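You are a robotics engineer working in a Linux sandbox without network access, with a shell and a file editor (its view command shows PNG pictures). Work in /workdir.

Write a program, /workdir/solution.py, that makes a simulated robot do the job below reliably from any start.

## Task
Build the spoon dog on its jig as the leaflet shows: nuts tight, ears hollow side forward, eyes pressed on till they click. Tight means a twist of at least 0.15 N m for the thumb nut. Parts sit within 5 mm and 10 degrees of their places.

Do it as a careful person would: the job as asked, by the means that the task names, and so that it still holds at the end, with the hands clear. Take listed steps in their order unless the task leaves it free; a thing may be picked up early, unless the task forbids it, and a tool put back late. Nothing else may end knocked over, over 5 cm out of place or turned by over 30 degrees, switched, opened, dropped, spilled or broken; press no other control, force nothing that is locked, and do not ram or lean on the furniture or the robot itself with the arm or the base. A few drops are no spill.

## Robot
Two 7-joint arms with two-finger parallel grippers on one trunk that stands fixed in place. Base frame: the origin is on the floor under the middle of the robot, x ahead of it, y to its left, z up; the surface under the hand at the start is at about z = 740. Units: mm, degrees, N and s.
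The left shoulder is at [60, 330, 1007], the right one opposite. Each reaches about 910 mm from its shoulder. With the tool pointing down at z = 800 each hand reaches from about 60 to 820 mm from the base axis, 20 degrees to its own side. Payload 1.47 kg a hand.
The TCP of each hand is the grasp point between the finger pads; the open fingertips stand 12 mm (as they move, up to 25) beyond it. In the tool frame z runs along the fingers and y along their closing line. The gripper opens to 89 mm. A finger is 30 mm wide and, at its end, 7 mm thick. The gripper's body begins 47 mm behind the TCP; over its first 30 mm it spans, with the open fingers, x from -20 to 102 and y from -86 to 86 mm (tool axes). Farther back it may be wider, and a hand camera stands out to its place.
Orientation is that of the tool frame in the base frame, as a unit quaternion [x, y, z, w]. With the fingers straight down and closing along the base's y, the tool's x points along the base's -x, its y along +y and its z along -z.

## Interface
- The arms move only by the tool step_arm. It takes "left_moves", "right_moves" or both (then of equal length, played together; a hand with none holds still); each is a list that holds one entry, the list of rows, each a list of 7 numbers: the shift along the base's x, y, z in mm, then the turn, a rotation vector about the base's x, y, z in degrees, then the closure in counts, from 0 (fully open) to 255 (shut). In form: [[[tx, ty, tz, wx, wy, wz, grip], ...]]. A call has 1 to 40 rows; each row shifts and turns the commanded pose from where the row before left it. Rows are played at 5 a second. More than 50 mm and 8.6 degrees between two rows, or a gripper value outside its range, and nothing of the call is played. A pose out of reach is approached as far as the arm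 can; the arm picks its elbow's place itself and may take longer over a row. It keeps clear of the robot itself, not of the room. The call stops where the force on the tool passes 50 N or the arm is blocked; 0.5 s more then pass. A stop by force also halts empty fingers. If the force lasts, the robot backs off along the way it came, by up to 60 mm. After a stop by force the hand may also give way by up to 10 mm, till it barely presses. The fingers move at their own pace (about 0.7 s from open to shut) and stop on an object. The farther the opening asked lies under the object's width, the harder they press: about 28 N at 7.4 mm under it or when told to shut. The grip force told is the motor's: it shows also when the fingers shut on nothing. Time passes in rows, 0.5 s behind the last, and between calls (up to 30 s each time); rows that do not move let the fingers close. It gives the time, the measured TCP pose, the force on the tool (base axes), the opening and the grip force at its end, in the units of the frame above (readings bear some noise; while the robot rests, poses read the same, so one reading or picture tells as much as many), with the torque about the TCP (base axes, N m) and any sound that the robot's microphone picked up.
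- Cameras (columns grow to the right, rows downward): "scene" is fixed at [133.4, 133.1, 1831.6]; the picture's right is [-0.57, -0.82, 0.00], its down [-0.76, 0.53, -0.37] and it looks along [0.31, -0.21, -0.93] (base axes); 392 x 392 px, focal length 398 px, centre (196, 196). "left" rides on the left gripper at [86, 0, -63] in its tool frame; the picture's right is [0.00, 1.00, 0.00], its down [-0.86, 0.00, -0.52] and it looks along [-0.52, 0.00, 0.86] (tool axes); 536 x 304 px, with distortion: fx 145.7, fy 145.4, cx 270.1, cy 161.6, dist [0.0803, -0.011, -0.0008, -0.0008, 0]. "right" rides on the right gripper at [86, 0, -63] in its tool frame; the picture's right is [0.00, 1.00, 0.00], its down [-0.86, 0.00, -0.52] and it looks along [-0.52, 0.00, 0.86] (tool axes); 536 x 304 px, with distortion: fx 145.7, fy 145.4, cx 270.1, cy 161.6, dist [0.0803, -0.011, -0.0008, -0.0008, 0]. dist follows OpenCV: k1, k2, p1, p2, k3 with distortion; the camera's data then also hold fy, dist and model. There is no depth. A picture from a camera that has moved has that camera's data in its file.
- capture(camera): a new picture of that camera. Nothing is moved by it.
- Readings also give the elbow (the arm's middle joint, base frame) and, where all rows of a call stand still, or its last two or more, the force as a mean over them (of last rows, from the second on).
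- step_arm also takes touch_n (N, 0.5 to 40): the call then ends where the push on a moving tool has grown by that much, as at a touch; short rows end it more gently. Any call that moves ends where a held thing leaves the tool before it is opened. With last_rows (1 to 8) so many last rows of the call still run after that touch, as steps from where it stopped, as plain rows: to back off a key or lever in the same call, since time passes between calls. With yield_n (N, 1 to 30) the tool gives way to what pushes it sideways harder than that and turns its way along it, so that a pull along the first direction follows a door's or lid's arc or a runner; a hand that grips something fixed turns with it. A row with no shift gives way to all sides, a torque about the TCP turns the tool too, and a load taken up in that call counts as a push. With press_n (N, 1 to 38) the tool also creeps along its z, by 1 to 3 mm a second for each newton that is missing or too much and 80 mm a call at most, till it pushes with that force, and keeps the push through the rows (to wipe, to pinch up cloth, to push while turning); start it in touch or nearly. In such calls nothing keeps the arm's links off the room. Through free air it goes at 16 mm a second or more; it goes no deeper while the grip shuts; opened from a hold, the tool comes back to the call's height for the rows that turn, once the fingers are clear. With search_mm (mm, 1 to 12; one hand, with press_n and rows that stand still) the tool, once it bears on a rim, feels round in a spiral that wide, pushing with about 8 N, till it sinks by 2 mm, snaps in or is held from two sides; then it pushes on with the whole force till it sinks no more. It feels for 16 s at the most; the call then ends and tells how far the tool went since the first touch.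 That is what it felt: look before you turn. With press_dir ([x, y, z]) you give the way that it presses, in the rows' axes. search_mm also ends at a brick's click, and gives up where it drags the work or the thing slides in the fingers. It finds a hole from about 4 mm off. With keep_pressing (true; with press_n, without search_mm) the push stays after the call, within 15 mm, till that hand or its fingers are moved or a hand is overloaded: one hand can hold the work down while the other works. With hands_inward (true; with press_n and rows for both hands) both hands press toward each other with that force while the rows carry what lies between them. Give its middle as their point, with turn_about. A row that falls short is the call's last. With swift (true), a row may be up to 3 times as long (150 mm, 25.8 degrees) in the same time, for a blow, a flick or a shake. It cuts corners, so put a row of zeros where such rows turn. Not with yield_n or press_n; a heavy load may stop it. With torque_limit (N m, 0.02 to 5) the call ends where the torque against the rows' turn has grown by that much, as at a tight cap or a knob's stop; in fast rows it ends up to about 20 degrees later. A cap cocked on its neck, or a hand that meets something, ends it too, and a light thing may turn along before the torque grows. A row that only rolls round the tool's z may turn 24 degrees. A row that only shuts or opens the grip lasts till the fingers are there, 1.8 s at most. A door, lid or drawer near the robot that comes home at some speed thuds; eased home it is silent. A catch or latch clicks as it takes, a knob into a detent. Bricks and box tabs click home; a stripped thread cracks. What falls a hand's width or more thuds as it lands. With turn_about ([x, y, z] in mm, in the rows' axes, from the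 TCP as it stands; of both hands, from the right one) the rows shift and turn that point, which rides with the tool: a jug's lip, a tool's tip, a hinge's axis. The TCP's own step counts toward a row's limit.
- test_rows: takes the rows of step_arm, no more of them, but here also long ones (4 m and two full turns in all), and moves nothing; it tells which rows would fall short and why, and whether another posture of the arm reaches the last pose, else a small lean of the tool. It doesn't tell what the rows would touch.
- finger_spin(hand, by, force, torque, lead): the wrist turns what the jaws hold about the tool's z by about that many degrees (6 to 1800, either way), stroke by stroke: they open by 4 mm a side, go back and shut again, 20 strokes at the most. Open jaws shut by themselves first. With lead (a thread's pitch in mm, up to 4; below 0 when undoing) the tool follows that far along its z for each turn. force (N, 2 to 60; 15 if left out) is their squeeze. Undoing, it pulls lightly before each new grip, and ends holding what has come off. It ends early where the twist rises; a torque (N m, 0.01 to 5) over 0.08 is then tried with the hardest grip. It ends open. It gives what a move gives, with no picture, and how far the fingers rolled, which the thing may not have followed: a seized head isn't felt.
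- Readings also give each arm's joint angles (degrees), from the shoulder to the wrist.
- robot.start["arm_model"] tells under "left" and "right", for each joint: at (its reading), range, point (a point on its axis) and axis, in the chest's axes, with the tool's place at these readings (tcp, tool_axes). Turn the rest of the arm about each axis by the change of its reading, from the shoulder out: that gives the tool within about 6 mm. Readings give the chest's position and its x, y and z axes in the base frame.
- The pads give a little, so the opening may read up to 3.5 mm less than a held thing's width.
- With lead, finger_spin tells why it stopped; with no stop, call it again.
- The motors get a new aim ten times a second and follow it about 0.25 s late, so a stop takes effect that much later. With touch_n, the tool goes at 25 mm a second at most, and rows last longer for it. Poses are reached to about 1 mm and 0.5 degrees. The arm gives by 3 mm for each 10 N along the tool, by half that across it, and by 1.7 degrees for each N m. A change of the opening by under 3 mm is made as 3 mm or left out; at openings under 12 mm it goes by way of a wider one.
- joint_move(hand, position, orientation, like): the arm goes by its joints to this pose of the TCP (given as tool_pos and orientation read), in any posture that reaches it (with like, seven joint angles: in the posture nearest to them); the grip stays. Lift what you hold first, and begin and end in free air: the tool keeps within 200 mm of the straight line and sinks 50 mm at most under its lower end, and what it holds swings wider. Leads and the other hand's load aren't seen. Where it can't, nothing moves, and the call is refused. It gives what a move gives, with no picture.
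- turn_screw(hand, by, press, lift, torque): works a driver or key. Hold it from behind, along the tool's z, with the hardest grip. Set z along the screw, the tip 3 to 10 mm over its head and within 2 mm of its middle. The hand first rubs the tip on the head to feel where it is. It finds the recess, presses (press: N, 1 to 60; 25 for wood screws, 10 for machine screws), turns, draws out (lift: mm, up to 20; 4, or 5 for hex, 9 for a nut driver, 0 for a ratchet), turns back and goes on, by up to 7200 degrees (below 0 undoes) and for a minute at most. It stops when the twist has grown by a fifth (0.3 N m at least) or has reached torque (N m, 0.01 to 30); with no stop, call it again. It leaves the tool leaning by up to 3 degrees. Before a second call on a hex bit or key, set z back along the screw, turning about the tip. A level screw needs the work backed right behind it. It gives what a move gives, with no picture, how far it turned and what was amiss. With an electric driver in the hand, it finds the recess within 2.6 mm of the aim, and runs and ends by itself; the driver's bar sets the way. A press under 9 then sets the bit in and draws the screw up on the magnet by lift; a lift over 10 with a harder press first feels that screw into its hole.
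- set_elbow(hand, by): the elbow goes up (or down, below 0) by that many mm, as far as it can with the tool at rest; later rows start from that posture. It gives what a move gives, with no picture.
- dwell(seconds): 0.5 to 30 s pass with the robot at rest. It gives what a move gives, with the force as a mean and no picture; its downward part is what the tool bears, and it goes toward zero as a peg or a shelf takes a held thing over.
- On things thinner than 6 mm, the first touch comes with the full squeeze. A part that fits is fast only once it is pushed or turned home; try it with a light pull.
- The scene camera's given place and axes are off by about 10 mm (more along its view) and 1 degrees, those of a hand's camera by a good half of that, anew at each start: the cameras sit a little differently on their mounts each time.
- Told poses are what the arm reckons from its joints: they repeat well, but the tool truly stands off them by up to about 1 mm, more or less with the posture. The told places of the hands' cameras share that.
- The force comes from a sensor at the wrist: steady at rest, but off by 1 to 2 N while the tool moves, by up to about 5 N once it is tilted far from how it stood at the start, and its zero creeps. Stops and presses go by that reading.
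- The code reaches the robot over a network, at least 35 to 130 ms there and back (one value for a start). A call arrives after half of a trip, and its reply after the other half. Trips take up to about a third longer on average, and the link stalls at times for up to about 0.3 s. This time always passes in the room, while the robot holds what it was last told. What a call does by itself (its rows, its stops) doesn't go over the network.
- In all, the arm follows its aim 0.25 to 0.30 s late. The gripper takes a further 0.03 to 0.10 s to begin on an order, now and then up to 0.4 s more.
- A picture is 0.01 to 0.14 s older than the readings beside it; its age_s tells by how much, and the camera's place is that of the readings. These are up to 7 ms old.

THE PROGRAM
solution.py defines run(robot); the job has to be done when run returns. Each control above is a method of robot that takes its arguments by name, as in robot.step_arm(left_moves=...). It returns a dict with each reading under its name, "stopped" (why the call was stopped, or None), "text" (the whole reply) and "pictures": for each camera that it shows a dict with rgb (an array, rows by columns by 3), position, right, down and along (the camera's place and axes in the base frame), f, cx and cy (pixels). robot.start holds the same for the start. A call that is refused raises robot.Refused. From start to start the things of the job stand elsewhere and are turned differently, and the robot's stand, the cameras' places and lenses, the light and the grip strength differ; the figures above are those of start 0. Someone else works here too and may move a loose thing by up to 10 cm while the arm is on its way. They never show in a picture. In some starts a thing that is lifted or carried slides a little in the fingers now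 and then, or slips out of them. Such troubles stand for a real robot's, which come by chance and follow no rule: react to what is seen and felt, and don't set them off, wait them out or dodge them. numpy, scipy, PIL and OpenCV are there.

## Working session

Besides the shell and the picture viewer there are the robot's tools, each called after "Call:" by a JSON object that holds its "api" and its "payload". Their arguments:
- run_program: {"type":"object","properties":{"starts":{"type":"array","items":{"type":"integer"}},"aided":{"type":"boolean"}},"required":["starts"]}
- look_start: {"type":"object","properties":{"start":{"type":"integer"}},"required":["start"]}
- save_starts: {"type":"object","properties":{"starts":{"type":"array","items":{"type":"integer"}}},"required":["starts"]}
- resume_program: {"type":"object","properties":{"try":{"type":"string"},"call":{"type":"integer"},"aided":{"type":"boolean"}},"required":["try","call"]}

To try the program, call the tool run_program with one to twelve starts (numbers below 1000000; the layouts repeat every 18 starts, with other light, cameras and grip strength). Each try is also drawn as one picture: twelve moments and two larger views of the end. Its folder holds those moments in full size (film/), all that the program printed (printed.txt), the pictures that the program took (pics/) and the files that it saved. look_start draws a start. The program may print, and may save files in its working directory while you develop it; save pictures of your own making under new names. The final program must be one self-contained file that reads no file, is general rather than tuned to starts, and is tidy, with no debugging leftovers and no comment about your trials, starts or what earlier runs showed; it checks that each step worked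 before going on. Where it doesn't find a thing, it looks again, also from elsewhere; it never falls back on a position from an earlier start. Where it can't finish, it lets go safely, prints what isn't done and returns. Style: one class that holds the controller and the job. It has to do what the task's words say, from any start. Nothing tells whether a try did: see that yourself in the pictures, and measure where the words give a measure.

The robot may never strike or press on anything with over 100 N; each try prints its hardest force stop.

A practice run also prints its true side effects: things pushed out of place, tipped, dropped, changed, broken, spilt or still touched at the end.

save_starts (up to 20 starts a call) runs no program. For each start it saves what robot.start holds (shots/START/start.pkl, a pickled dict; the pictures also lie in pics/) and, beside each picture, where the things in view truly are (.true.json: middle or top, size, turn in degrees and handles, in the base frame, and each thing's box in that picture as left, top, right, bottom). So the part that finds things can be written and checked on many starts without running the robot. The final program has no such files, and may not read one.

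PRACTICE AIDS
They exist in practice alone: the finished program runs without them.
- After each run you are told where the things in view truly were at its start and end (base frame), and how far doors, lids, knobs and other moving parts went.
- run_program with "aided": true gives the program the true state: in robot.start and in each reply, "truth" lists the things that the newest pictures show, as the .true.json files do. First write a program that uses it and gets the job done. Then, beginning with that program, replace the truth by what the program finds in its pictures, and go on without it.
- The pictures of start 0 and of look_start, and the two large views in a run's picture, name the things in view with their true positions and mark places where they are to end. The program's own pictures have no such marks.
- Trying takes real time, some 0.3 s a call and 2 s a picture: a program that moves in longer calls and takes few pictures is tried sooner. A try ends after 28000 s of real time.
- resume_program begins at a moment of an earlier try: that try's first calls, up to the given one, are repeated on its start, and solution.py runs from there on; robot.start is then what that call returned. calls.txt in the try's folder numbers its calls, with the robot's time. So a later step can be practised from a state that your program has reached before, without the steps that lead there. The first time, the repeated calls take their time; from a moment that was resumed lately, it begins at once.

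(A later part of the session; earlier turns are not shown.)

```bash
cd /workdir; cat src/d_models.py
```

```text
# ---------------------------------------------------------------- the things

TABLE = 740.0
PLATE = ((-121.3, 147.4), (-64.6, 64.6))
FOOT_MARKS = [(x, y) for x in (-35.2, 75.0) for y in (-31.0, 31.0)]
SHOULDER, HIP, NECK = 0.0, 100.0, -54.0
POST_TOP = 87.6
SPINS = [turn(Z, degrees) for degrees in range(0, 360, 15)]


def make_kind(name, mesh, spacing=2.5, slab=None, grips=(), likes=(np.eye(4),), colour="steel"):
    """What all things of one shape share. A slab is the extent of a level top that things may stand on;
    `likes` are the poses in which the shape looks the same."""
    points = scatter(mesh, spacing)
    middle = (points.min(0) + points.max(0)) / 2
    radius = np.sqrt(((points - middle) ** 2).sum(1).mean())
    return Record(name=name, mesh=mesh, points=points[points[:, 2] > 1] if slab else points, middle=middle,
                  radius=radius, slab=slab, grips=grips, likes=np.array(likes), colour=colour)


def make_thing(kind, T):
    return Record(**vars(kind), kind=kind, pose=T.copy(), placed=False)


def middle_of(thing):
    return apply(thing.pose, thing.middle)


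def grip(start, end, closing, width, cost=0.0):
    """A line midway between two faces that the pads can close on."""
    return Record(line=np.linspace(start, end, 9), closing=unit(closing), width=width, cost=cost)


def chamfered_ring(outer, inner, z, chamfer=0.7):
    return lathe([(inner, z[0]), (outer, z[0]), (outer, z[1]), (inner + 2 * chamfer, z[1]), (inner, z[1] - chamfer)],
                 closed=True)


def chamfered_socket(outer, inner, z, x=0.0, y=0.0, chamfer=0.8):
    mouth = np.add(inner, 2 * chamfer)
    return block([(*inner, z[0]), (*outer, z[0]), (*outer, z[1]), (*mouth, z[1]), (*inner, z[1] - chamfer)], x, y, True)


def jig_kind():
    marks = [paint(circle(48) * [35.1, 19.6, 0] + [x, y, 0]) for x, y in FOOT_MARKS]
    posts = [tube(14.9, 9.0, (0, POST_TOP), x) for x in (SHOULDER, HIP)] + [lathe([(11.8, 0), (11.8, 118.0)], -97.0)]
    guides = [lathe([(9, 0), (9, 3), (3, 7)], x, y) for x in (-31, 79) for y in (-58, 58)]
    guides += [block([(12, 18, 0), (12, 18, 3), (8, 13, 7)], x) for x in (-31, 79)]
    tabs = [box(ends, (-11, 11), (-12, -8)) for ends in ((-139, -121.3), (147.4, 165))]
    return make_kind("jig", join(box(*PLATE, (-12, 0)), *marks, *posts, *guides, *tabs), 3.0, PLATE)


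def leaflet_kind():
    side = np.array([[-2, 0, 0], [158, 0, 256], [200, 0, 0]])
    return make_kind("leaflet", loft([side - 211 * Y, side + 211 * Y]), 9.0)


def spoon_board_kind():
    top = ((-137.0, 137.0), (-140.0, 140.0))
    rests = [box((63, 75), (-6, 6), (0, 16)), box((1.5, 10.5), (-12, 12), (0, 16)), box((0, 44), (-101, -89), (0, 20)),
             tube(15, 8, (0, 12), -1, 95), tube(15, 8, (0, 12), 99, 95), lathe([(10, 0), (10, 45)], -96, 95)]
    return make_kind("spoon board", join(box(*top, (-10, 0)), *rests), 3.0, top, colour="wood")


def fittings_board_kind():
    top = ((-130.0, 130.0), (-60.0, 60.0))
    rests = [socket((6, 9.5), (4, 7.5), (0, 11), x, 30) for x in (-100, -50, 0)]
    rests += [box((x - 2.5, x + 2.5), (19, 41), (0, 6)) for x in (60, 105)]
    return make_kind("fittings board", join(box(*top, (-10, 0)), *rests), 2.5, top, colour="wood")


def spine_kind():
    neck = [(-47.6, 0, 36.6, 6.5), (-40.8, 0, 31.1, 4.3), (-35.5, 0, 17.3, 4.1), (-32.1, 0, 12.3, 4.0),
            (-24.2, 0, 5.7, 3.9), (-17.3, 0, 3.1, 4.4), (-5.9, 0, 3.0, 5.6)]
    back = [(6, 0, 2.7, 6.5), (28, 0, 1.4, 7.6), (50, 0, 0.9, 8.8), (73, 0, 1.5, 10.8), (95, 0, 2.9, 12.7),
            (128.2, 0, 3.2, 10.1)]
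    stud = [(6.4, -9.9), (7.9, -9.1), (7.9, 0), (18, 0), (18, 6), (5.8, 6), (5.8, 25.3), (5.6, 36), (3.6, 37)]
    mesh = join(moved(shift(-95.3, 0, 42) @ turn(X, 180), bowl(70.8, 41.0, 11.4)), strip(neck, 2.6), strip(back, 2.4),
                lathe(stud, SHOULDER), lathe(stud, HIP), lathe([(17, 36), (17, 42)], NECK),
                block([(6.1, 6.1, 42), (6.1, 6.1, 56.7)], NECK), lathe([(5.6, 56.7), (5.6, 66.2), (3.6, 67.2)], NECK),
                chamfered_socket((6.5, 10.1), (3.7, 8.2), (5, 17.7), 122.0))
    grips = [grip((x - 12, 0, 1.2), (x + 12, 0, 1.2), way, width, abs(x - 50) / 40)
             for x, across in ((28, 7.6), (50, 8.8), (72, 10.8)) for way, width in ((Y, across), (Z, 2.8))]
    grips += [grip((x, 0, 8), (x, 0, 24), way, 5.8, cost) for x, cost in ((SHOULDER, 2.0), (HIP, 4.0)) for way in (X, Y)]
    grips += [grip((NECK, 0, 44), (NECK, 0, 56), way, 6.1, 2.5) for way in (X, Y)]
    grips += [grip((-96, 0, 41.5), (-82, 0, 41.5), Y, 41.0, 4.0)]
    return make_kind("spine", mesh, grips=grips)


def leg_kind(hind, left):
    top = 110.0 if left else 102.0
    if hind:
        stem = [(10, 30.8, 1.8, 5.3), (23.3, 28.3, 22.8, 4.4), (7.6, 25.2, 50.5, 6.8), (-9.9, 22.5, 73.9, 11.4),
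                (-0.9, 20.5, 93.3, 13.5), (0.1, 19.6, top - 0.4, 11.3)]
    else:
        stem = [(-1.9, 30.6, 2.4, 6.0), (5.7, 29.6, 11.2, 3.7), (2.7, 25.4, 48.5, 6.3), (0, 20.7, 90.5, 13.4),
                (0.1, 19.7, top - 0.4, 10.9)]
    foot = -24.6 if hind else -35.0
    mesh = join(moved(shift(foot, 31, 0), bowl(69.6, 40.0, 10.0)), strip(stem, 2.0),
                chamfered_ring(15.7, 6.9, (top - 8, top)), box((-2, 2), (7.5, 14.8), (top - 6.7, top - 1.1)))
    side = np.array([1, -1 if left else 1, 1])
    grips = [grip((0, 0, top - 7.5), (0, 0, top - 0.5), turn(Z, degrees)[:3, 0], 15.7, abs(degrees) / 40)
             for degrees in (-20, 0, 20)]
    lower, upper = (np.array(stem[at][:3]) * side for at in ((1, 3) if hind else (2, 3)))
    for share in (0.35, 0.7):
        ends = [lower + (upper - lower) * (share + off) for off in (-0.15, 0.15)]
        grips.append(grip(*ends, np.cross(upper - lower, Y), 2.4, 2.5))
    grips.append(grip(side * (foot, 31, 1), side * (foot + 12, 31, 1), Y, 40.0, 4.0))
    name = f"{'left' if left else 'right'} {'hind' if hind else 'front'} leg"
    return make_kind(name, moved(np.diag([*side, 1.0]), mesh), grips=grips)


def spacer_kind():
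    mesh = lathe([(7.8, 0), (18.2, 0), (18.2, 6), (7.8, 6), (7, 5.5), (7, 0.5)], closed=True)
    likes = SPINS + [spin @ shift(0, 0, 6) @ turn(X, 180) for spin in SPINS]
    return make_kind("spacer", mesh, 1.5, grips=[grip((0, 0, 0.5), (0, 0, 5.5), X, 18.0)], likes=likes, colour="dark")


def nut_kind():
    mesh = lathe([(7, 0), (13.9, 0), (13.9, 9), (23.2, 9), (23.2, 17), (21.1, 18), (7, 18)], closed=True)
    grips = [grip((0, 0, 9.5), (0, 0, 17), X, 23.0), grip((0, 0, 0.5), (0, 0, 8.5), X, 14.0, 0.5)]
    return make_kind("nut", mesh, 1.8, grips=grips, likes=SPINS, colour="brass")


def tail_kind():
    stations = [(0, 0, 0, 6.0), (0.2, 0, 16, 6.0), (1.7, 0, 25.3, 4.2), (9.3, 0, 36.1, 5.3), (14.9, 0, 44.2, 7.1),
                (20.6, 0, 54.5, 11.4), (23.7, 0, 63.2, 13.6), (24.7, 0, 73.5, 13.7), (23.7, 0, 83.6, 6.1)]
    grips = [grip((24.2, 0, 65), (24.2, 0, 81), X, 2.6), grip((23.7, 0, 63), (24.7, 0, 74), Y, 13.7, 1.0),
             grip((0, 0, 4), (0, 0, 18), X, 2.2, 2.0), grip((7, 0, 33), (17, 0, 48), (0.82, 0, -0.57), 2.4, 2.0)]
    return make_kind("tail", strip(stations, 2.0), 1.8, grips=grips)


def tongue_kind():
    mesh = join(moved(shift(-96.7, 0, 3.7) @ turn(X, 180), bowl(35.6, 21.9, 5.0)),
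                chamfered_socket((12.7, 12.7), (6.8, 6.8), (0, 6.8)),
                strip([(-81, 0, 2.5, 4.8), (-45, 0, 1.9, 4.8), (-6, 0, 1.2, 5.4)], 1.8))
    grips = [grip((-5.5, 0, 2), (5.5, 0, 5), Y, 12.7)]
    grips += [grip((x - 10, 0, 1.8), (x + 10, 0, 1.8), way, width, cost)
              for x, cost in ((-25, 1.5), (-60, 3.0)) for way, width in ((Y, 5.0), (Z, 2.0))]
    return make_kind("tongue", mesh, 1.8, grips=grips, colour="copper")


EYE_PINS = [(-47.5, side * 8.4, 7.7) for side in (-1, 1)]
EAR_SOCKETS = [(-25.8, side * 15.3, 16.2) for side in (-1, 1)]


def skull_kind():
    pins = [lathe([(7.9, 2), (7.9, z), (3.9, z), (3.9, 11.5), (2.5, 12.2)], x, y) for x, y, z in EYE_PINS]
    sockets = [chamfered_socket((6.2, 10.1), (3.8, 8.0), (-3.4, z), x, y, 0.9) for x, y, z in EAR_SOCKETS]
    mesh = join(moved(shift(-43.5, 0, -4.7), bowl(71.3, 42.6, 11.8)), *pins, *sockets,
                chamfered_socket((12.7, 12.7), (6.9, 6.9), (0, 8.1)), box((-17.5, -6.3), (-3.2, 3.2), (2.0, 4.4)),
                lathe([(5, -3), (9.6, -0.7), (9.6, 2.9), (3.9, 5.5)], -76.2))
    grips = [grip((-4, 0, 1.5), (5.5, 0, 6.5), Y, 12.7), grip((-52, 0, -4), (-36, 0, -4), Y, 42.6, 2.5)]
    return make_kind("skull", mesh, 2.0, grips=grips)


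def eye_kind():
    dome = [(11.6 * np.cos(rise), 7.2 + 5.9 * np.sin(rise)) for rise in np.radians([0, 20, 40, 60, 80])]
    return make_kind("eye", lathe([(11.5, 0), *dome]), 1.3, grips=[grip((0, 0, 1), (0, 0, 7.5), X, 11.6)], likes=SPINS,
                     colour="dark")


def ear_kind():
    mesh = join(moved(shift(-1.6, 0, 36.1) @ turn(Y, 90), bowl(41.8, 25.8, 7.2, wall=0.8)),
                box((-1.1, 1.1), (-3.1, 3.1), (0, 17.1)))
    grips = [grip((1.9, 0, 33), (1.9, 0, 43), X, 7.0), grip((-1.2, 0, 29), (-1.2, 0, 37), Y, 26.0, 2.0),
             grip((0, 0, 2), (0, 0, 13), X, 2.2, 3.0)]
    return make_kind("ear", mesh, 1.6, grips=grips)


JIG, LEAFLET, SPOON_BOARD, FITTINGS_BOARD = jig_kind(), leaflet_kind(), spoon_board_kind(), fittings_board_kind()
SPINE, SPACER, NUT, TAIL, TONGUE = spine_kind(), spacer_kind(), nut_kind(), tail_kind(), tongue_kind()
SKULL, EYE, EAR = skull_kind(), eye_kind(), ear_kind()
LEGS = {(hind, left): leg_kind(hind, left) for left in (False, True) for hind in (False, True)}

# Where the boards' rests hold their parts.
RESTS = [(SPOON_BOARD, TONGUE, shift(69, 0, 16) @ turn(Y, -0.5)), (SPOON_BOARD, SKULL, shift(64.7, -95, 23)),
         (FITTINGS_BOARD, TAIL, shift(-0.7, 30, 2.5) @ turn(Y, 6))]
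RESTS += [(FITTINGS_BOARD, EAR, shift(x - 0.4, 30, 2.3) @ turn(Y, 5.7)) for x in (-100, -50)]
RESTS += [(FITTINGS_BOARD, SPACER, shift(x, 30, 6.3)) for x in (60, 105)]
```

```bash
cd /workdir; cat src/e_fit.py src/f_find.py
```

```text
# ---------------------------------------------------------------- pictures

MOUNT = pose(np.column_stack([Y, [-0.8563, 0, -0.5165], [-0.5165, 0, 0.8563]]), [86.0, 0.0, -63.3])
TOOL_DOUBT = np.array([0.5] * 3 + [np.radians(0.1)] * 3)
PROFILE_STEP = 0.5


def make_picture(shot, hand, gap, mounts):
    """A hand camera's picture. `mounts` holds each camera's true pose on its tool, `slack` the tool's
    true pose in the told one."""
    axes = Rotation.from_matrix(np.column_stack([shot["right"], shot["down"], shot["along"]])).as_matrix()
    rgb = np.ascontiguousarray(shot["rgb"])
    soft = cv2.GaussianBlur(rgb.astype(np.float32), (0, 0), 0.7)
    grain = float(np.median(norm(soft[::3, 2::3][:, :170] - soft[::3, :-2:3][:, :170]))) / 2
    return Record(hand=hand, rgb=rgb, grain=grain, gap=gap, mounts=mounts, slack=np.eye(4),
                  told=pose(axes, shot["position"]) @ inv(MOUNT), focal=np.array([shot["f"], shot["fy"]]),
                  centre=np.array([shot["cx"], shot["cy"]]) - 0.5, dist=np.array(shot["dist"], float))


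def camera(picture):
    return picture.told @ picture.slack @ picture.mounts[picture.hand]


def pixels(picture, points):
    """Where points in the camera's axes show in its picture; far outside it where they can't."""
    depth = np.maximum(points[..., 2], 1e-3)
    x, y = points[..., 0] / depth, points[..., 1] / depth
    out = x * x + y * y
    unseen = (out > 4.5) | (depth < 15)
    out = np.minimum(out, 4.5)
    k1, k2, p1, p2 = picture.dist[:4].tolist()
    radial = 1 + out * (k1 + k2 * out)
    spots = np.stack([x * radial + 2 * p1 * x * y + p2 * (out + 2 * x * x),
                      y * radial + 2 * p2 * x * y + p1 * (out + 2 * y * y)], -1)
    spots *= picture.focal
    spots += picture.centre
    spots[unseen] = -1000
    return spots


def project(picture, points):
    return pixels(picture, apply(inv(camera(picture)), points))


def in_frame(picture, spots, border=0):
    height, width = picture.rgb.shape[:2]
    x, y = spots[..., 0], spots[..., 1]
    return (x >= border) & (y >= border) & (x <= width - 1 - border) & (y <= height - 1 - border)


def rays(picture, spots):
    """The directions, in the base frame, in which the camera looks through these pixels."""
    (fx, fy), (cx, cy) = picture.focal, picture.centre
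    matrix = np.array([[fx, 0, cx], [0, fy, cy], [0, 0, 1]])
    flat = cv2.undistortPoints(np.asarray(spots, float).reshape(-1, 1, 2), matrix, picture.dist)[:, 0]
    return unit(np.column_stack([flat, np.ones(len(flat))])) @ camera(picture)[:3, :3].T


def sample(image, spots, how=cv2.INTER_LINEAR):
    spots = np.asarray(spots, np.float32)
    return cv2.remap(image, spots[..., 0], spots[..., 1], how, borderMode=cv2.BORDER_REPLICATE)


def hidden(points, faces):
    """Which points lie behind any of the triangles, all given in a camera's axes."""
    behind = np.zeros(len(points), bool)
    normal = np.cross(faces[:, 1] - faces[:, 0], faces[:, 2] - faces[:, 0])
    level = (normal * faces[:, 0]).sum(1)
    front = (level < 0) & (faces[..., 2].min(1) > 5)
    if not len(points) or not front.any():
        return behind
    faces, normal, level = faces[front], normal[front], level[front]
    corners, flat = faces[..., :2] / faces[..., 2:], points[:, :2] / points[:, 2:]
    low, high = corners.min(1), corners.max(1)
    for group in np.array_split(np.arange(len(points)), len(points) // 150 + 1):
        spots = flat[group]
        near = np.flatnonzero(((low <= spots.max(0)) & (high >= spots.min(0))).all(1))
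        i, j = np.nonzero((spots[:, :1] >= low[near, 0]) & (spots[:, :1] <= high[near, 0])
                          & (spots[:, 1:] >= low[near, 1]) & (spots[:, 1:] <= high[near, 1]))
        i, j = group[i], near[j]
        a = corners[j] - flat[i, None]
        b = np.roll(a, -1, 1)
        covered = (a[..., 0] * b[..., 1] - a[..., 1] * b[..., 0] <= 0).all(1)
        behind[i[covered & ((normal[j] * points[i]).sum(1) < level[j])]] = True
    return behind


def outline(picture, mesh, T, spacing=2.0):
    """Points along the edges of a mesh that face a camera, in the camera's axes."""
    seen = inv(camera(picture)) @ T
    facing = (mesh.sides * (inv(seen)[:3, 3] - mesh.edges[:, :1])).sum(2) > 0
    rim = facing[:, 0] != facing[:, 1]
    crease = facing.all(1) & (((mesh.sides[:, 0] * mesh.sides[:, 1]).sum(1) < 0.75) | mesh.painted)
    chosen = np.flatnonzero(rim | crease)
    ends = apply(seen, mesh.edges[chosen])
    length = norm(np.diff(unit(ends), axis=1))[:, 0] * picture.focal[0] / spacing
    stops = np.arange(0.5, length.sum())
    edge = np.searchsorted(np.cumsum(length), stops)
    share = ((np.cumsum(length)[edge] - stops) / length[edge])[:, None]
    points = ends[edge, 0] * share + ends[edge, 1] * (1 - share)
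    keep = in_frame(picture, pixels(picture, points), 2)
    edge = edge[keep]
    return Record(points=points[keep], along=unit(ends[edge, 1] - ends[edge, 0]), share=share[keep],
                  outward=unit(mesh.sides[chosen[edge]].sum(1)) @ seen[:3, :3].T, edge=chosen[edge],
                  rim=rim[chosen[edge]], painted=mesh.painted[chosen[edge]])


def some(record, keep):
    return Record(**{key: value[keep] for key, value in vars(record).items()})


def edge_marks(picture, marks, reach):
    """Adds to points on a model's edges the picture's edges within reach (pixels) across them."""
    spots = pixels(picture, marks.points)
    slope = np.stack([pixels(picture, marks.points + 0.01 * axis) - spots for axis in (X, Y, Z)], 1) / 0.01
    along = unit((marks.along[..., None] * slope).sum(1))
    across = along[:, ::-1] * [1, -1]
    marks.gain = (slope * across[:, None]).sum(2)
    steps = np.arange(-reach - 2, reach + 2.01, PROFILE_STEP)
    line = spots[:, None] + across[:, None] * steps[:, None]
    image = picture.rgb.astype(np.float32)
    left, middle, right = (cv2.GaussianBlur(sample(image, line + along[:, None] * side, cv2.INTER_CUBIC), (5, 1), 1.0)
                           for side in (-1, 0, 1))
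    colour = (left + middle + right) / 3
    rise = norm(colour[:, 4:-2] - colour[:, 2:-4])
    slant = norm(right - left)[:, 3:-3] / 2
    light = colour.sum(2)
    ridge = (light[:, 3:-3] - np.maximum(light[:, 6:], light[:, :-6])).clip(0) / 3
    line_height = (2 * light[:, 3:-3] - light[:, 6:] - light[:, :-6]).clip(0)
    height = np.where(marks.painted[:, None], line_height, rise)
    strength = np.where(marks.painted[:, None], ridge, (rise - slant).clip(0))[:, 1:-1] ** 2
    before, top, after = height[:, :-2], height[:, 1:-1], height[:, 2:]
    peak = (top > before) & (top >= after)
    marks.offset = steps[4:-4] + PROFILE_STEP * peak * (before - after) / (2 * (before + after - 2 * top) - 1e-6)
    marks.strength = peak * strength / (strength + (2.5 * picture.grain + 2) ** 2)
    return marks


def observe(picture, body, faces, reach, spacing=2.0):
    """The marks of a body's edges that the triangles (in the camera's axes) don't hide."""
    marks = outline(picture, body.mesh, body.pose, spacing)
    marks = some(marks, ~hidden(marks.points + 0.2 * marks.outward, faces))
    return edge_marks(picture, marks, reach) if len(marks.points) else None


def screens(picture, bodies, pads=True):
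    """The triangles of the bodies and of the camera's own fingers, in the camera's axes."""
    view = inv(camera(picture))
    faces = [apply(view @ body.pose, body.mesh.faces) for body in bodies]
    return np.concatenate(faces + [apply(inv(picture.mounts[picture.hand]), finger_screen(picture.gap, pads))])


def leverage(marks, frame):
    """How far marks move across their edges for a small shift and turn of this frame."""
    gain = marks.gain @ frame[:3, :3]
    return np.hstack([gain, np.cross(apply(inv(frame), marks.points), gain)])


def agreement(marks, moves=0.0, width=0.8):
    """For each mark, how well a picture edge lies where the mark is moved to (0 to 1)."""
    miss = (marks.offset - np.reshape(moves, (-1, 1))) / width
    return marks.strength * np.exp(-0.5 * miss * miss)


def best_guess(found, jacobian, doubt):
    """Searches the changes that `doubt` allows for the one that puts most marks on picture edges."""
    chance = np.random.default_rng(0)
    scaled = (jacobian * doubt / PROFILE_STEP).astype(np.float32)
    peaks = np.pad(found.strength, ((0, 0), (1, 1))).astype(np.float32)
    rows = np.arange(len(peaks)) * peaks.shape[1]
    typical = np.sqrt((scaled ** 2).sum(1).mean())
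    guesses = np.zeros((1, len(doubt)))
    for spread, count in ((1.0, 700), (0.4, 400), (0.2, 300), (0.1, 200)):
        blur = max(1.3, 0.3 * spread * typical)
        table = np.minimum(cv2.GaussianBlur(peaks, (2 * int(2 * blur) + 1, 1), blur) * blur * 2.5, 1)
        table[:, [0, -1]] = table.mean()
        fresh = guesses[chance.integers(len(guesses), size=count)] + spread * chance.normal(size=(count, len(doubt)))
        guesses = np.vstack([guesses, fresh])
        at = (guesses.astype(np.float32) @ scaled.T + peaks.shape[1] / 2).clip(0, peaks.shape[1] - 1).astype(int)
        merit = table.ravel()[at + rows].mean(1) - 0.002 * (guesses ** 2).sum(1)
        guesses = guesses[np.argsort(-merit)[:8]]
    return guesses[0] * doubt


def settle(found, jacobian, doubt, drift, step, widths):
    """The change that brings marks onto their nearest picture edges, weighed against `doubt`."""
    for width in widths:
        match = agreement(found, jacobian @ step, width)
        total = match.sum(1) + 1e-9
        weight = 2.0 * found.weight * total / (total + 0.25) / width
        aim = (match * found.offset).sum(1) / total
        firmness = (jacobian.T * weight) @ jacobian + np.diag(doubt ** -2.0)
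        step = np.linalg.solve(firmness, jacobian.T @ (weight * aim) - drift / doubt ** 2)
    return step


def pooled(groups):
    return Record(offset=np.concatenate([marks.offset for marks in groups]),
                  strength=np.concatenate([marks.strength for marks in groups]),
                  weight=np.concatenate([np.where(marks.rim | marks.painted, 1.0, 0.5) for marks in groups]))


def fit(pictures, body, doubt, others=(), axes=None, rounds=3, search=True):
    """Moves a body onto its edges in the pictures. `doubt` is how far off it may be, as shifts and turns
    (degrees) in `axes`, a pose that stands at the body's middle unless it is given. Returns the share of
    its edges that the pictures bear out."""
    axes = shift(apply(body.pose, body.middle)) if axes is None else axes
    doubt = np.concatenate([doubt[:3], np.radians(doubt[3:])])
    drift, score = np.zeros(6), 0.0
    for turn_number in range(rounds):
        wide = search and turn_number == 0
        swing = 2 * (doubt[:3].max() + doubt[3:].max() * body.radius) if wide else 0
        nearest = min(norm(camera(picture)[:3, 3] - axes[:3, 3]) for picture in pictures)
        reach = int(np.clip(swing * 170 / nearest, 3, 16))
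        groups = [(picture, observe(picture, body, screens(picture, [body, *others]), reach)) for picture in pictures]
        groups = [(picture, marks) for picture, marks in groups if marks is not None]
        if not groups:
            return 0.0
        found = pooled([marks for _, marks in groups])
        jacobian = np.vstack([leverage(marks, inv(camera(picture)) @ axes) for picture, marks in groups])
        step = best_guess(found, jacobian, doubt) if wide else np.zeros(6)
        step = settle(found, jacobian, doubt, drift, step, (1.2, 1.0, 0.8, 0.7, 0.6, 0.6))
        body.pose = axes @ twist(step) @ inv(axes) @ body.pose
        axes, drift = axes @ shift(step[:3]), drift + step
        score = (agreement(found, jacobian @ step).max(1) * found.weight).sum() / (found.weight.sum() + 5)
    return float(score)


def climb(merit, doubt, count=1500, rounds=6):
    """The best of ever closer random guesses about zero; `merit` rates a stack of them."""
    chance = np.random.default_rng(0)
    best = np.zeros((1, len(doubt)))
    for spread in 0.55 ** np.arange(rounds):
        fresh = best[chance.integers(len(best), size=count)] + spread * doubt * chance.normal(size=(count, len(doubt)))
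        best = np.vstack([best, fresh])
        best = best[np.argsort(-merit(best))[:10]]
    return best[0]


def mount_by_fingers(pictures):
    """A camera's rough pose on its tool, from the dark shape that its fingers keep in all pictures."""
    picture = pictures[0]
    light = np.max([each.rgb.max(2) for each in pictures], 0).astype(np.float32)
    light = np.log(cv2.GaussianBlur(light, (0, 0), 1.0).clip(10, 110))
    fingers = Record(mesh=finger_mesh(picture.gap), pose=picture.told)
    marks = outline(picture, fingers.mesh, fingers.pose)
    faces = screens(picture, [fingers], pads=False)
    outward = unit(np.cross(marks.along, marks.points))
    outward *= np.sign((outward * marks.outward).sum(1))[:, None]
    outer, inner = marks.points + 1.5 * outward, marks.points - 1.5 * outward
    free = marks.rim & ~hidden(3 * outer, faces)

    def merit(shifts):
        return (sample(light, pixels(picture, outer[free] - shifts[:, None]))
                - sample(light, pixels(picture, inner[free] - shifts[:, None]))).mean(1)

    return picture.mounts[picture.hand] @ shift(climb(merit, np.array([7.0, 7.0, 11.0])))


def calibrate(pictures, jig, jig_doubt):
    """Fits a camera's pose on its tool and the jig's pose to pictures of the jig and the fingers."""
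    mounts, hand = pictures[0].mounts, pictures[0].hand
    jig_doubt = np.concatenate([jig_doubt[:3], np.radians(jig_doubt[3:])])
    doubt = np.concatenate([[3, 3, 3], np.radians([1, 1, 1]), jig_doubt, np.tile(TOOL_DOUBT, len(pictures))])
    drift, score = np.zeros(len(doubt)), 0.0
    for reach in (12, 6, 3, 3):
        groups, blocks = [], []
        for number, picture in enumerate(pictures):
            fingers = Record(mesh=finger_mesh(picture.gap), pose=picture.told @ picture.slack)
            for body in (jig, fingers):
                marks = observe(picture, body, screens(picture, [jig, fingers], pads=False), reach, 3.0)
                if marks is None:
                    continue
                gains = np.zeros((len(marks.points), len(pictures) + 2, 6))
                gains[:, 0] = -leverage(marks, np.eye(4))
                if body is jig:
                    gains[:, 1] = leverage(marks, inv(camera(picture)) @ jig.pose)
                    gains[:, 2 + number] = -leverage(marks, inv(mounts[hand]))
                groups.append(marks)
                blocks.append(gains.reshape(len(gains), -1))
        found, jacobian, step = pooled(groups), np.vstack(blocks), np.zeros(len(doubt))
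        if reach > 3:
            step[:12] = best_guess(found, jacobian[:, :12], doubt[:12] * reach / 16)
        step = settle(found, jacobian, doubt, drift, step, (1.5, 1.2, 1.0, 0.8, 0.7, 0.6, 0.6))
        drift += step
        mounts[hand] = mounts[hand] @ twist(step[:6])
        jig.pose = jig.pose @ twist(step[6:12])
        for picture, change in zip(pictures, step[12:].reshape(-1, 6)):
            picture.slack = picture.slack @ twist(change)
        score = agreement(found, jacobian @ step).max(1).mean()
    return float(score)


# ---------------------------------------------------------------- finding things

CELL = 2.5
GROUND = np.stack(np.meshgrid(np.arange(130, 1080, CELL), np.arange(-580, 800, CELL), indexing="ij"), -1)


def ground_at(height):
    return np.dstack([GROUND, np.full(GROUND.shape[:2], height)])


def in_sight(picture):
    """The pixels that show the room and not the camera's own hand."""
    mask = np.ones(picture.rgb.shape[:2], np.uint8)
    corners = pixels(picture, apply(inv(picture.mounts[picture.hand]), finger_screen(picture.gap)))
    for triangle in corners[(corners > -999).all((1, 2))]:
        cv2.fillConvexPoly(mask, np.int32(triangle), 0)
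    mask[:3] = 0
    return cv2.erode(mask, np.ones((7, 7), np.uint8))


def blend(pictures, maps, points):
    """The mean of the pictures' maps at points in the room, the nearer cameras counting more."""
    total, weight = 0.0, 0.0
    for picture, image in zip(pictures, maps):
        spots = project(picture, points)
        seen = in_frame(picture, spots) * sample(in_sight(picture), spots, cv2.INTER_NEAREST)
        seen = seen * (300 / norm(points - camera(picture)[:3, 3])) ** 2
        total, weight = total + seen * sample(image, spots), weight + seen
    return (total / (weight + 0.05)).astype(np.float32)


def colours(picture):
    """Each pixel's blue against its red, its green against both, and its brightness, as logarithms."""
    red, green, blue = np.log(cv2.GaussianBlur(picture.rgb.astype(np.float32), (0, 0), 0.6) + 6).transpose(2, 0, 1)
    return np.dstack([blue - red, green - (red + blue) / 2, (red + green + blue) / 3])


def best_slab(image, extent, headings, border=15.0):
    """Where, and how well, a rectangle covers the high parts of a map of the ground and little else."""
    (x0, x1), (y0, y1) = extent
    half = int((np.abs(extent).max() * 1.45 + border) / CELL)
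    around = np.dstack([*np.mgrid[-half:half + 1, -half:half + 1] * CELL, np.zeros((2 * half + 1,) * 2)])
    best = (-np.inf, None)
    for degrees in headings:
        x, y, _ = apply(turn(Z, -degrees), around).transpose(2, 0, 1)
        out = np.max([x0 - x, x - x1, y0 - y, y - y1], 0)
        inner, outer = out < 0, (out >= 0) & (out < border)
        match = cv2.filter2D(image, -1, np.float32(inner / inner.sum() - 0.5 * outer / outer.sum()),
                             borderType=cv2.BORDER_CONSTANT)
        at = np.unravel_index(match.argmax(), match.shape)
        if match[at] > best[0]:
            best = (float(match[at]), shift(*GROUND[at], 0) @ turn(Z, degrees))
    return best


def table_colour(picture):
    """The usual colour of the blue table top in a picture."""
    colour = colours(picture)[::2, ::2].reshape(-1, 3)
    return np.median(colour[colour[:, 0] > 0.6 * np.percentile(colour[:, 0], 92)], 0)


def find_jig(pictures):
    """The pose of the dark plate on the blue table, or None."""
    maps = []
    for picture in pictures:
        colour, table = colours(picture), table_colour(picture)
        blue = (colour[..., 0] / table[0]).clip(0, 1)
        dark = (np.abs(colour[..., 0]) < 0.4 * table[0]) & (colour[..., 2] < table[2] + 0.15)
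        maps.append(np.float32(dark - 2 * (blue > 0.6)))
    match, T = best_slab(blend(pictures, maps, ground_at(TABLE + 12)), PLATE, range(-96, -83, 3))
    return shift(0, 0, TABLE + 12) @ T if match > 0.7 else None


def find_leaflet(pictures, jig):
    """The pose of the white sheet that leans behind the jig."""
    white = []
    for picture in pictures:
        colour, table = colours(picture), table_colour(picture)
        white.append(np.float32((np.abs(colour[..., 0]) < 0.4 * table[0]) & (colour[..., 2] > table[2] + 0.2)))
    start = shift(jig.pose[0, 3] + 120, jig.pose[1, 3] - 13, TABLE)
    across = np.linspace(-205, 205, 21)
    lean = turn(Y, 32)
    inner = apply(lean, np.array([[0, y, z] for y in across for z in (4, 10, 16, 40)]
                                 + [[0, y, z] for y in (-205, -200, 200, 205) for z in range(20, 160, 14)]))
    outer = np.array([[x, y, 0] for y in across for x in (-5, -12)])
    outer = np.vstack([outer, apply(lean, np.array([[0, y, z] for y in (-216, 216) for z in range(20, 160, 10)]))])

    def poses(guesses):
        return np.array([start @ shift(x, y, 0) @ turn(Z, degrees) for x, y, degrees in guesses])

    def merit(guesses):
        T = poses(guesses)
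        return blend(pictures, white, apply(T, inner)).mean(1) - blend(pictures, white, apply(T, outer)).mean(1)

    return poses([climb(merit, np.array([30.0, 45.0, 5.0]), 500, 5)])[0]
```

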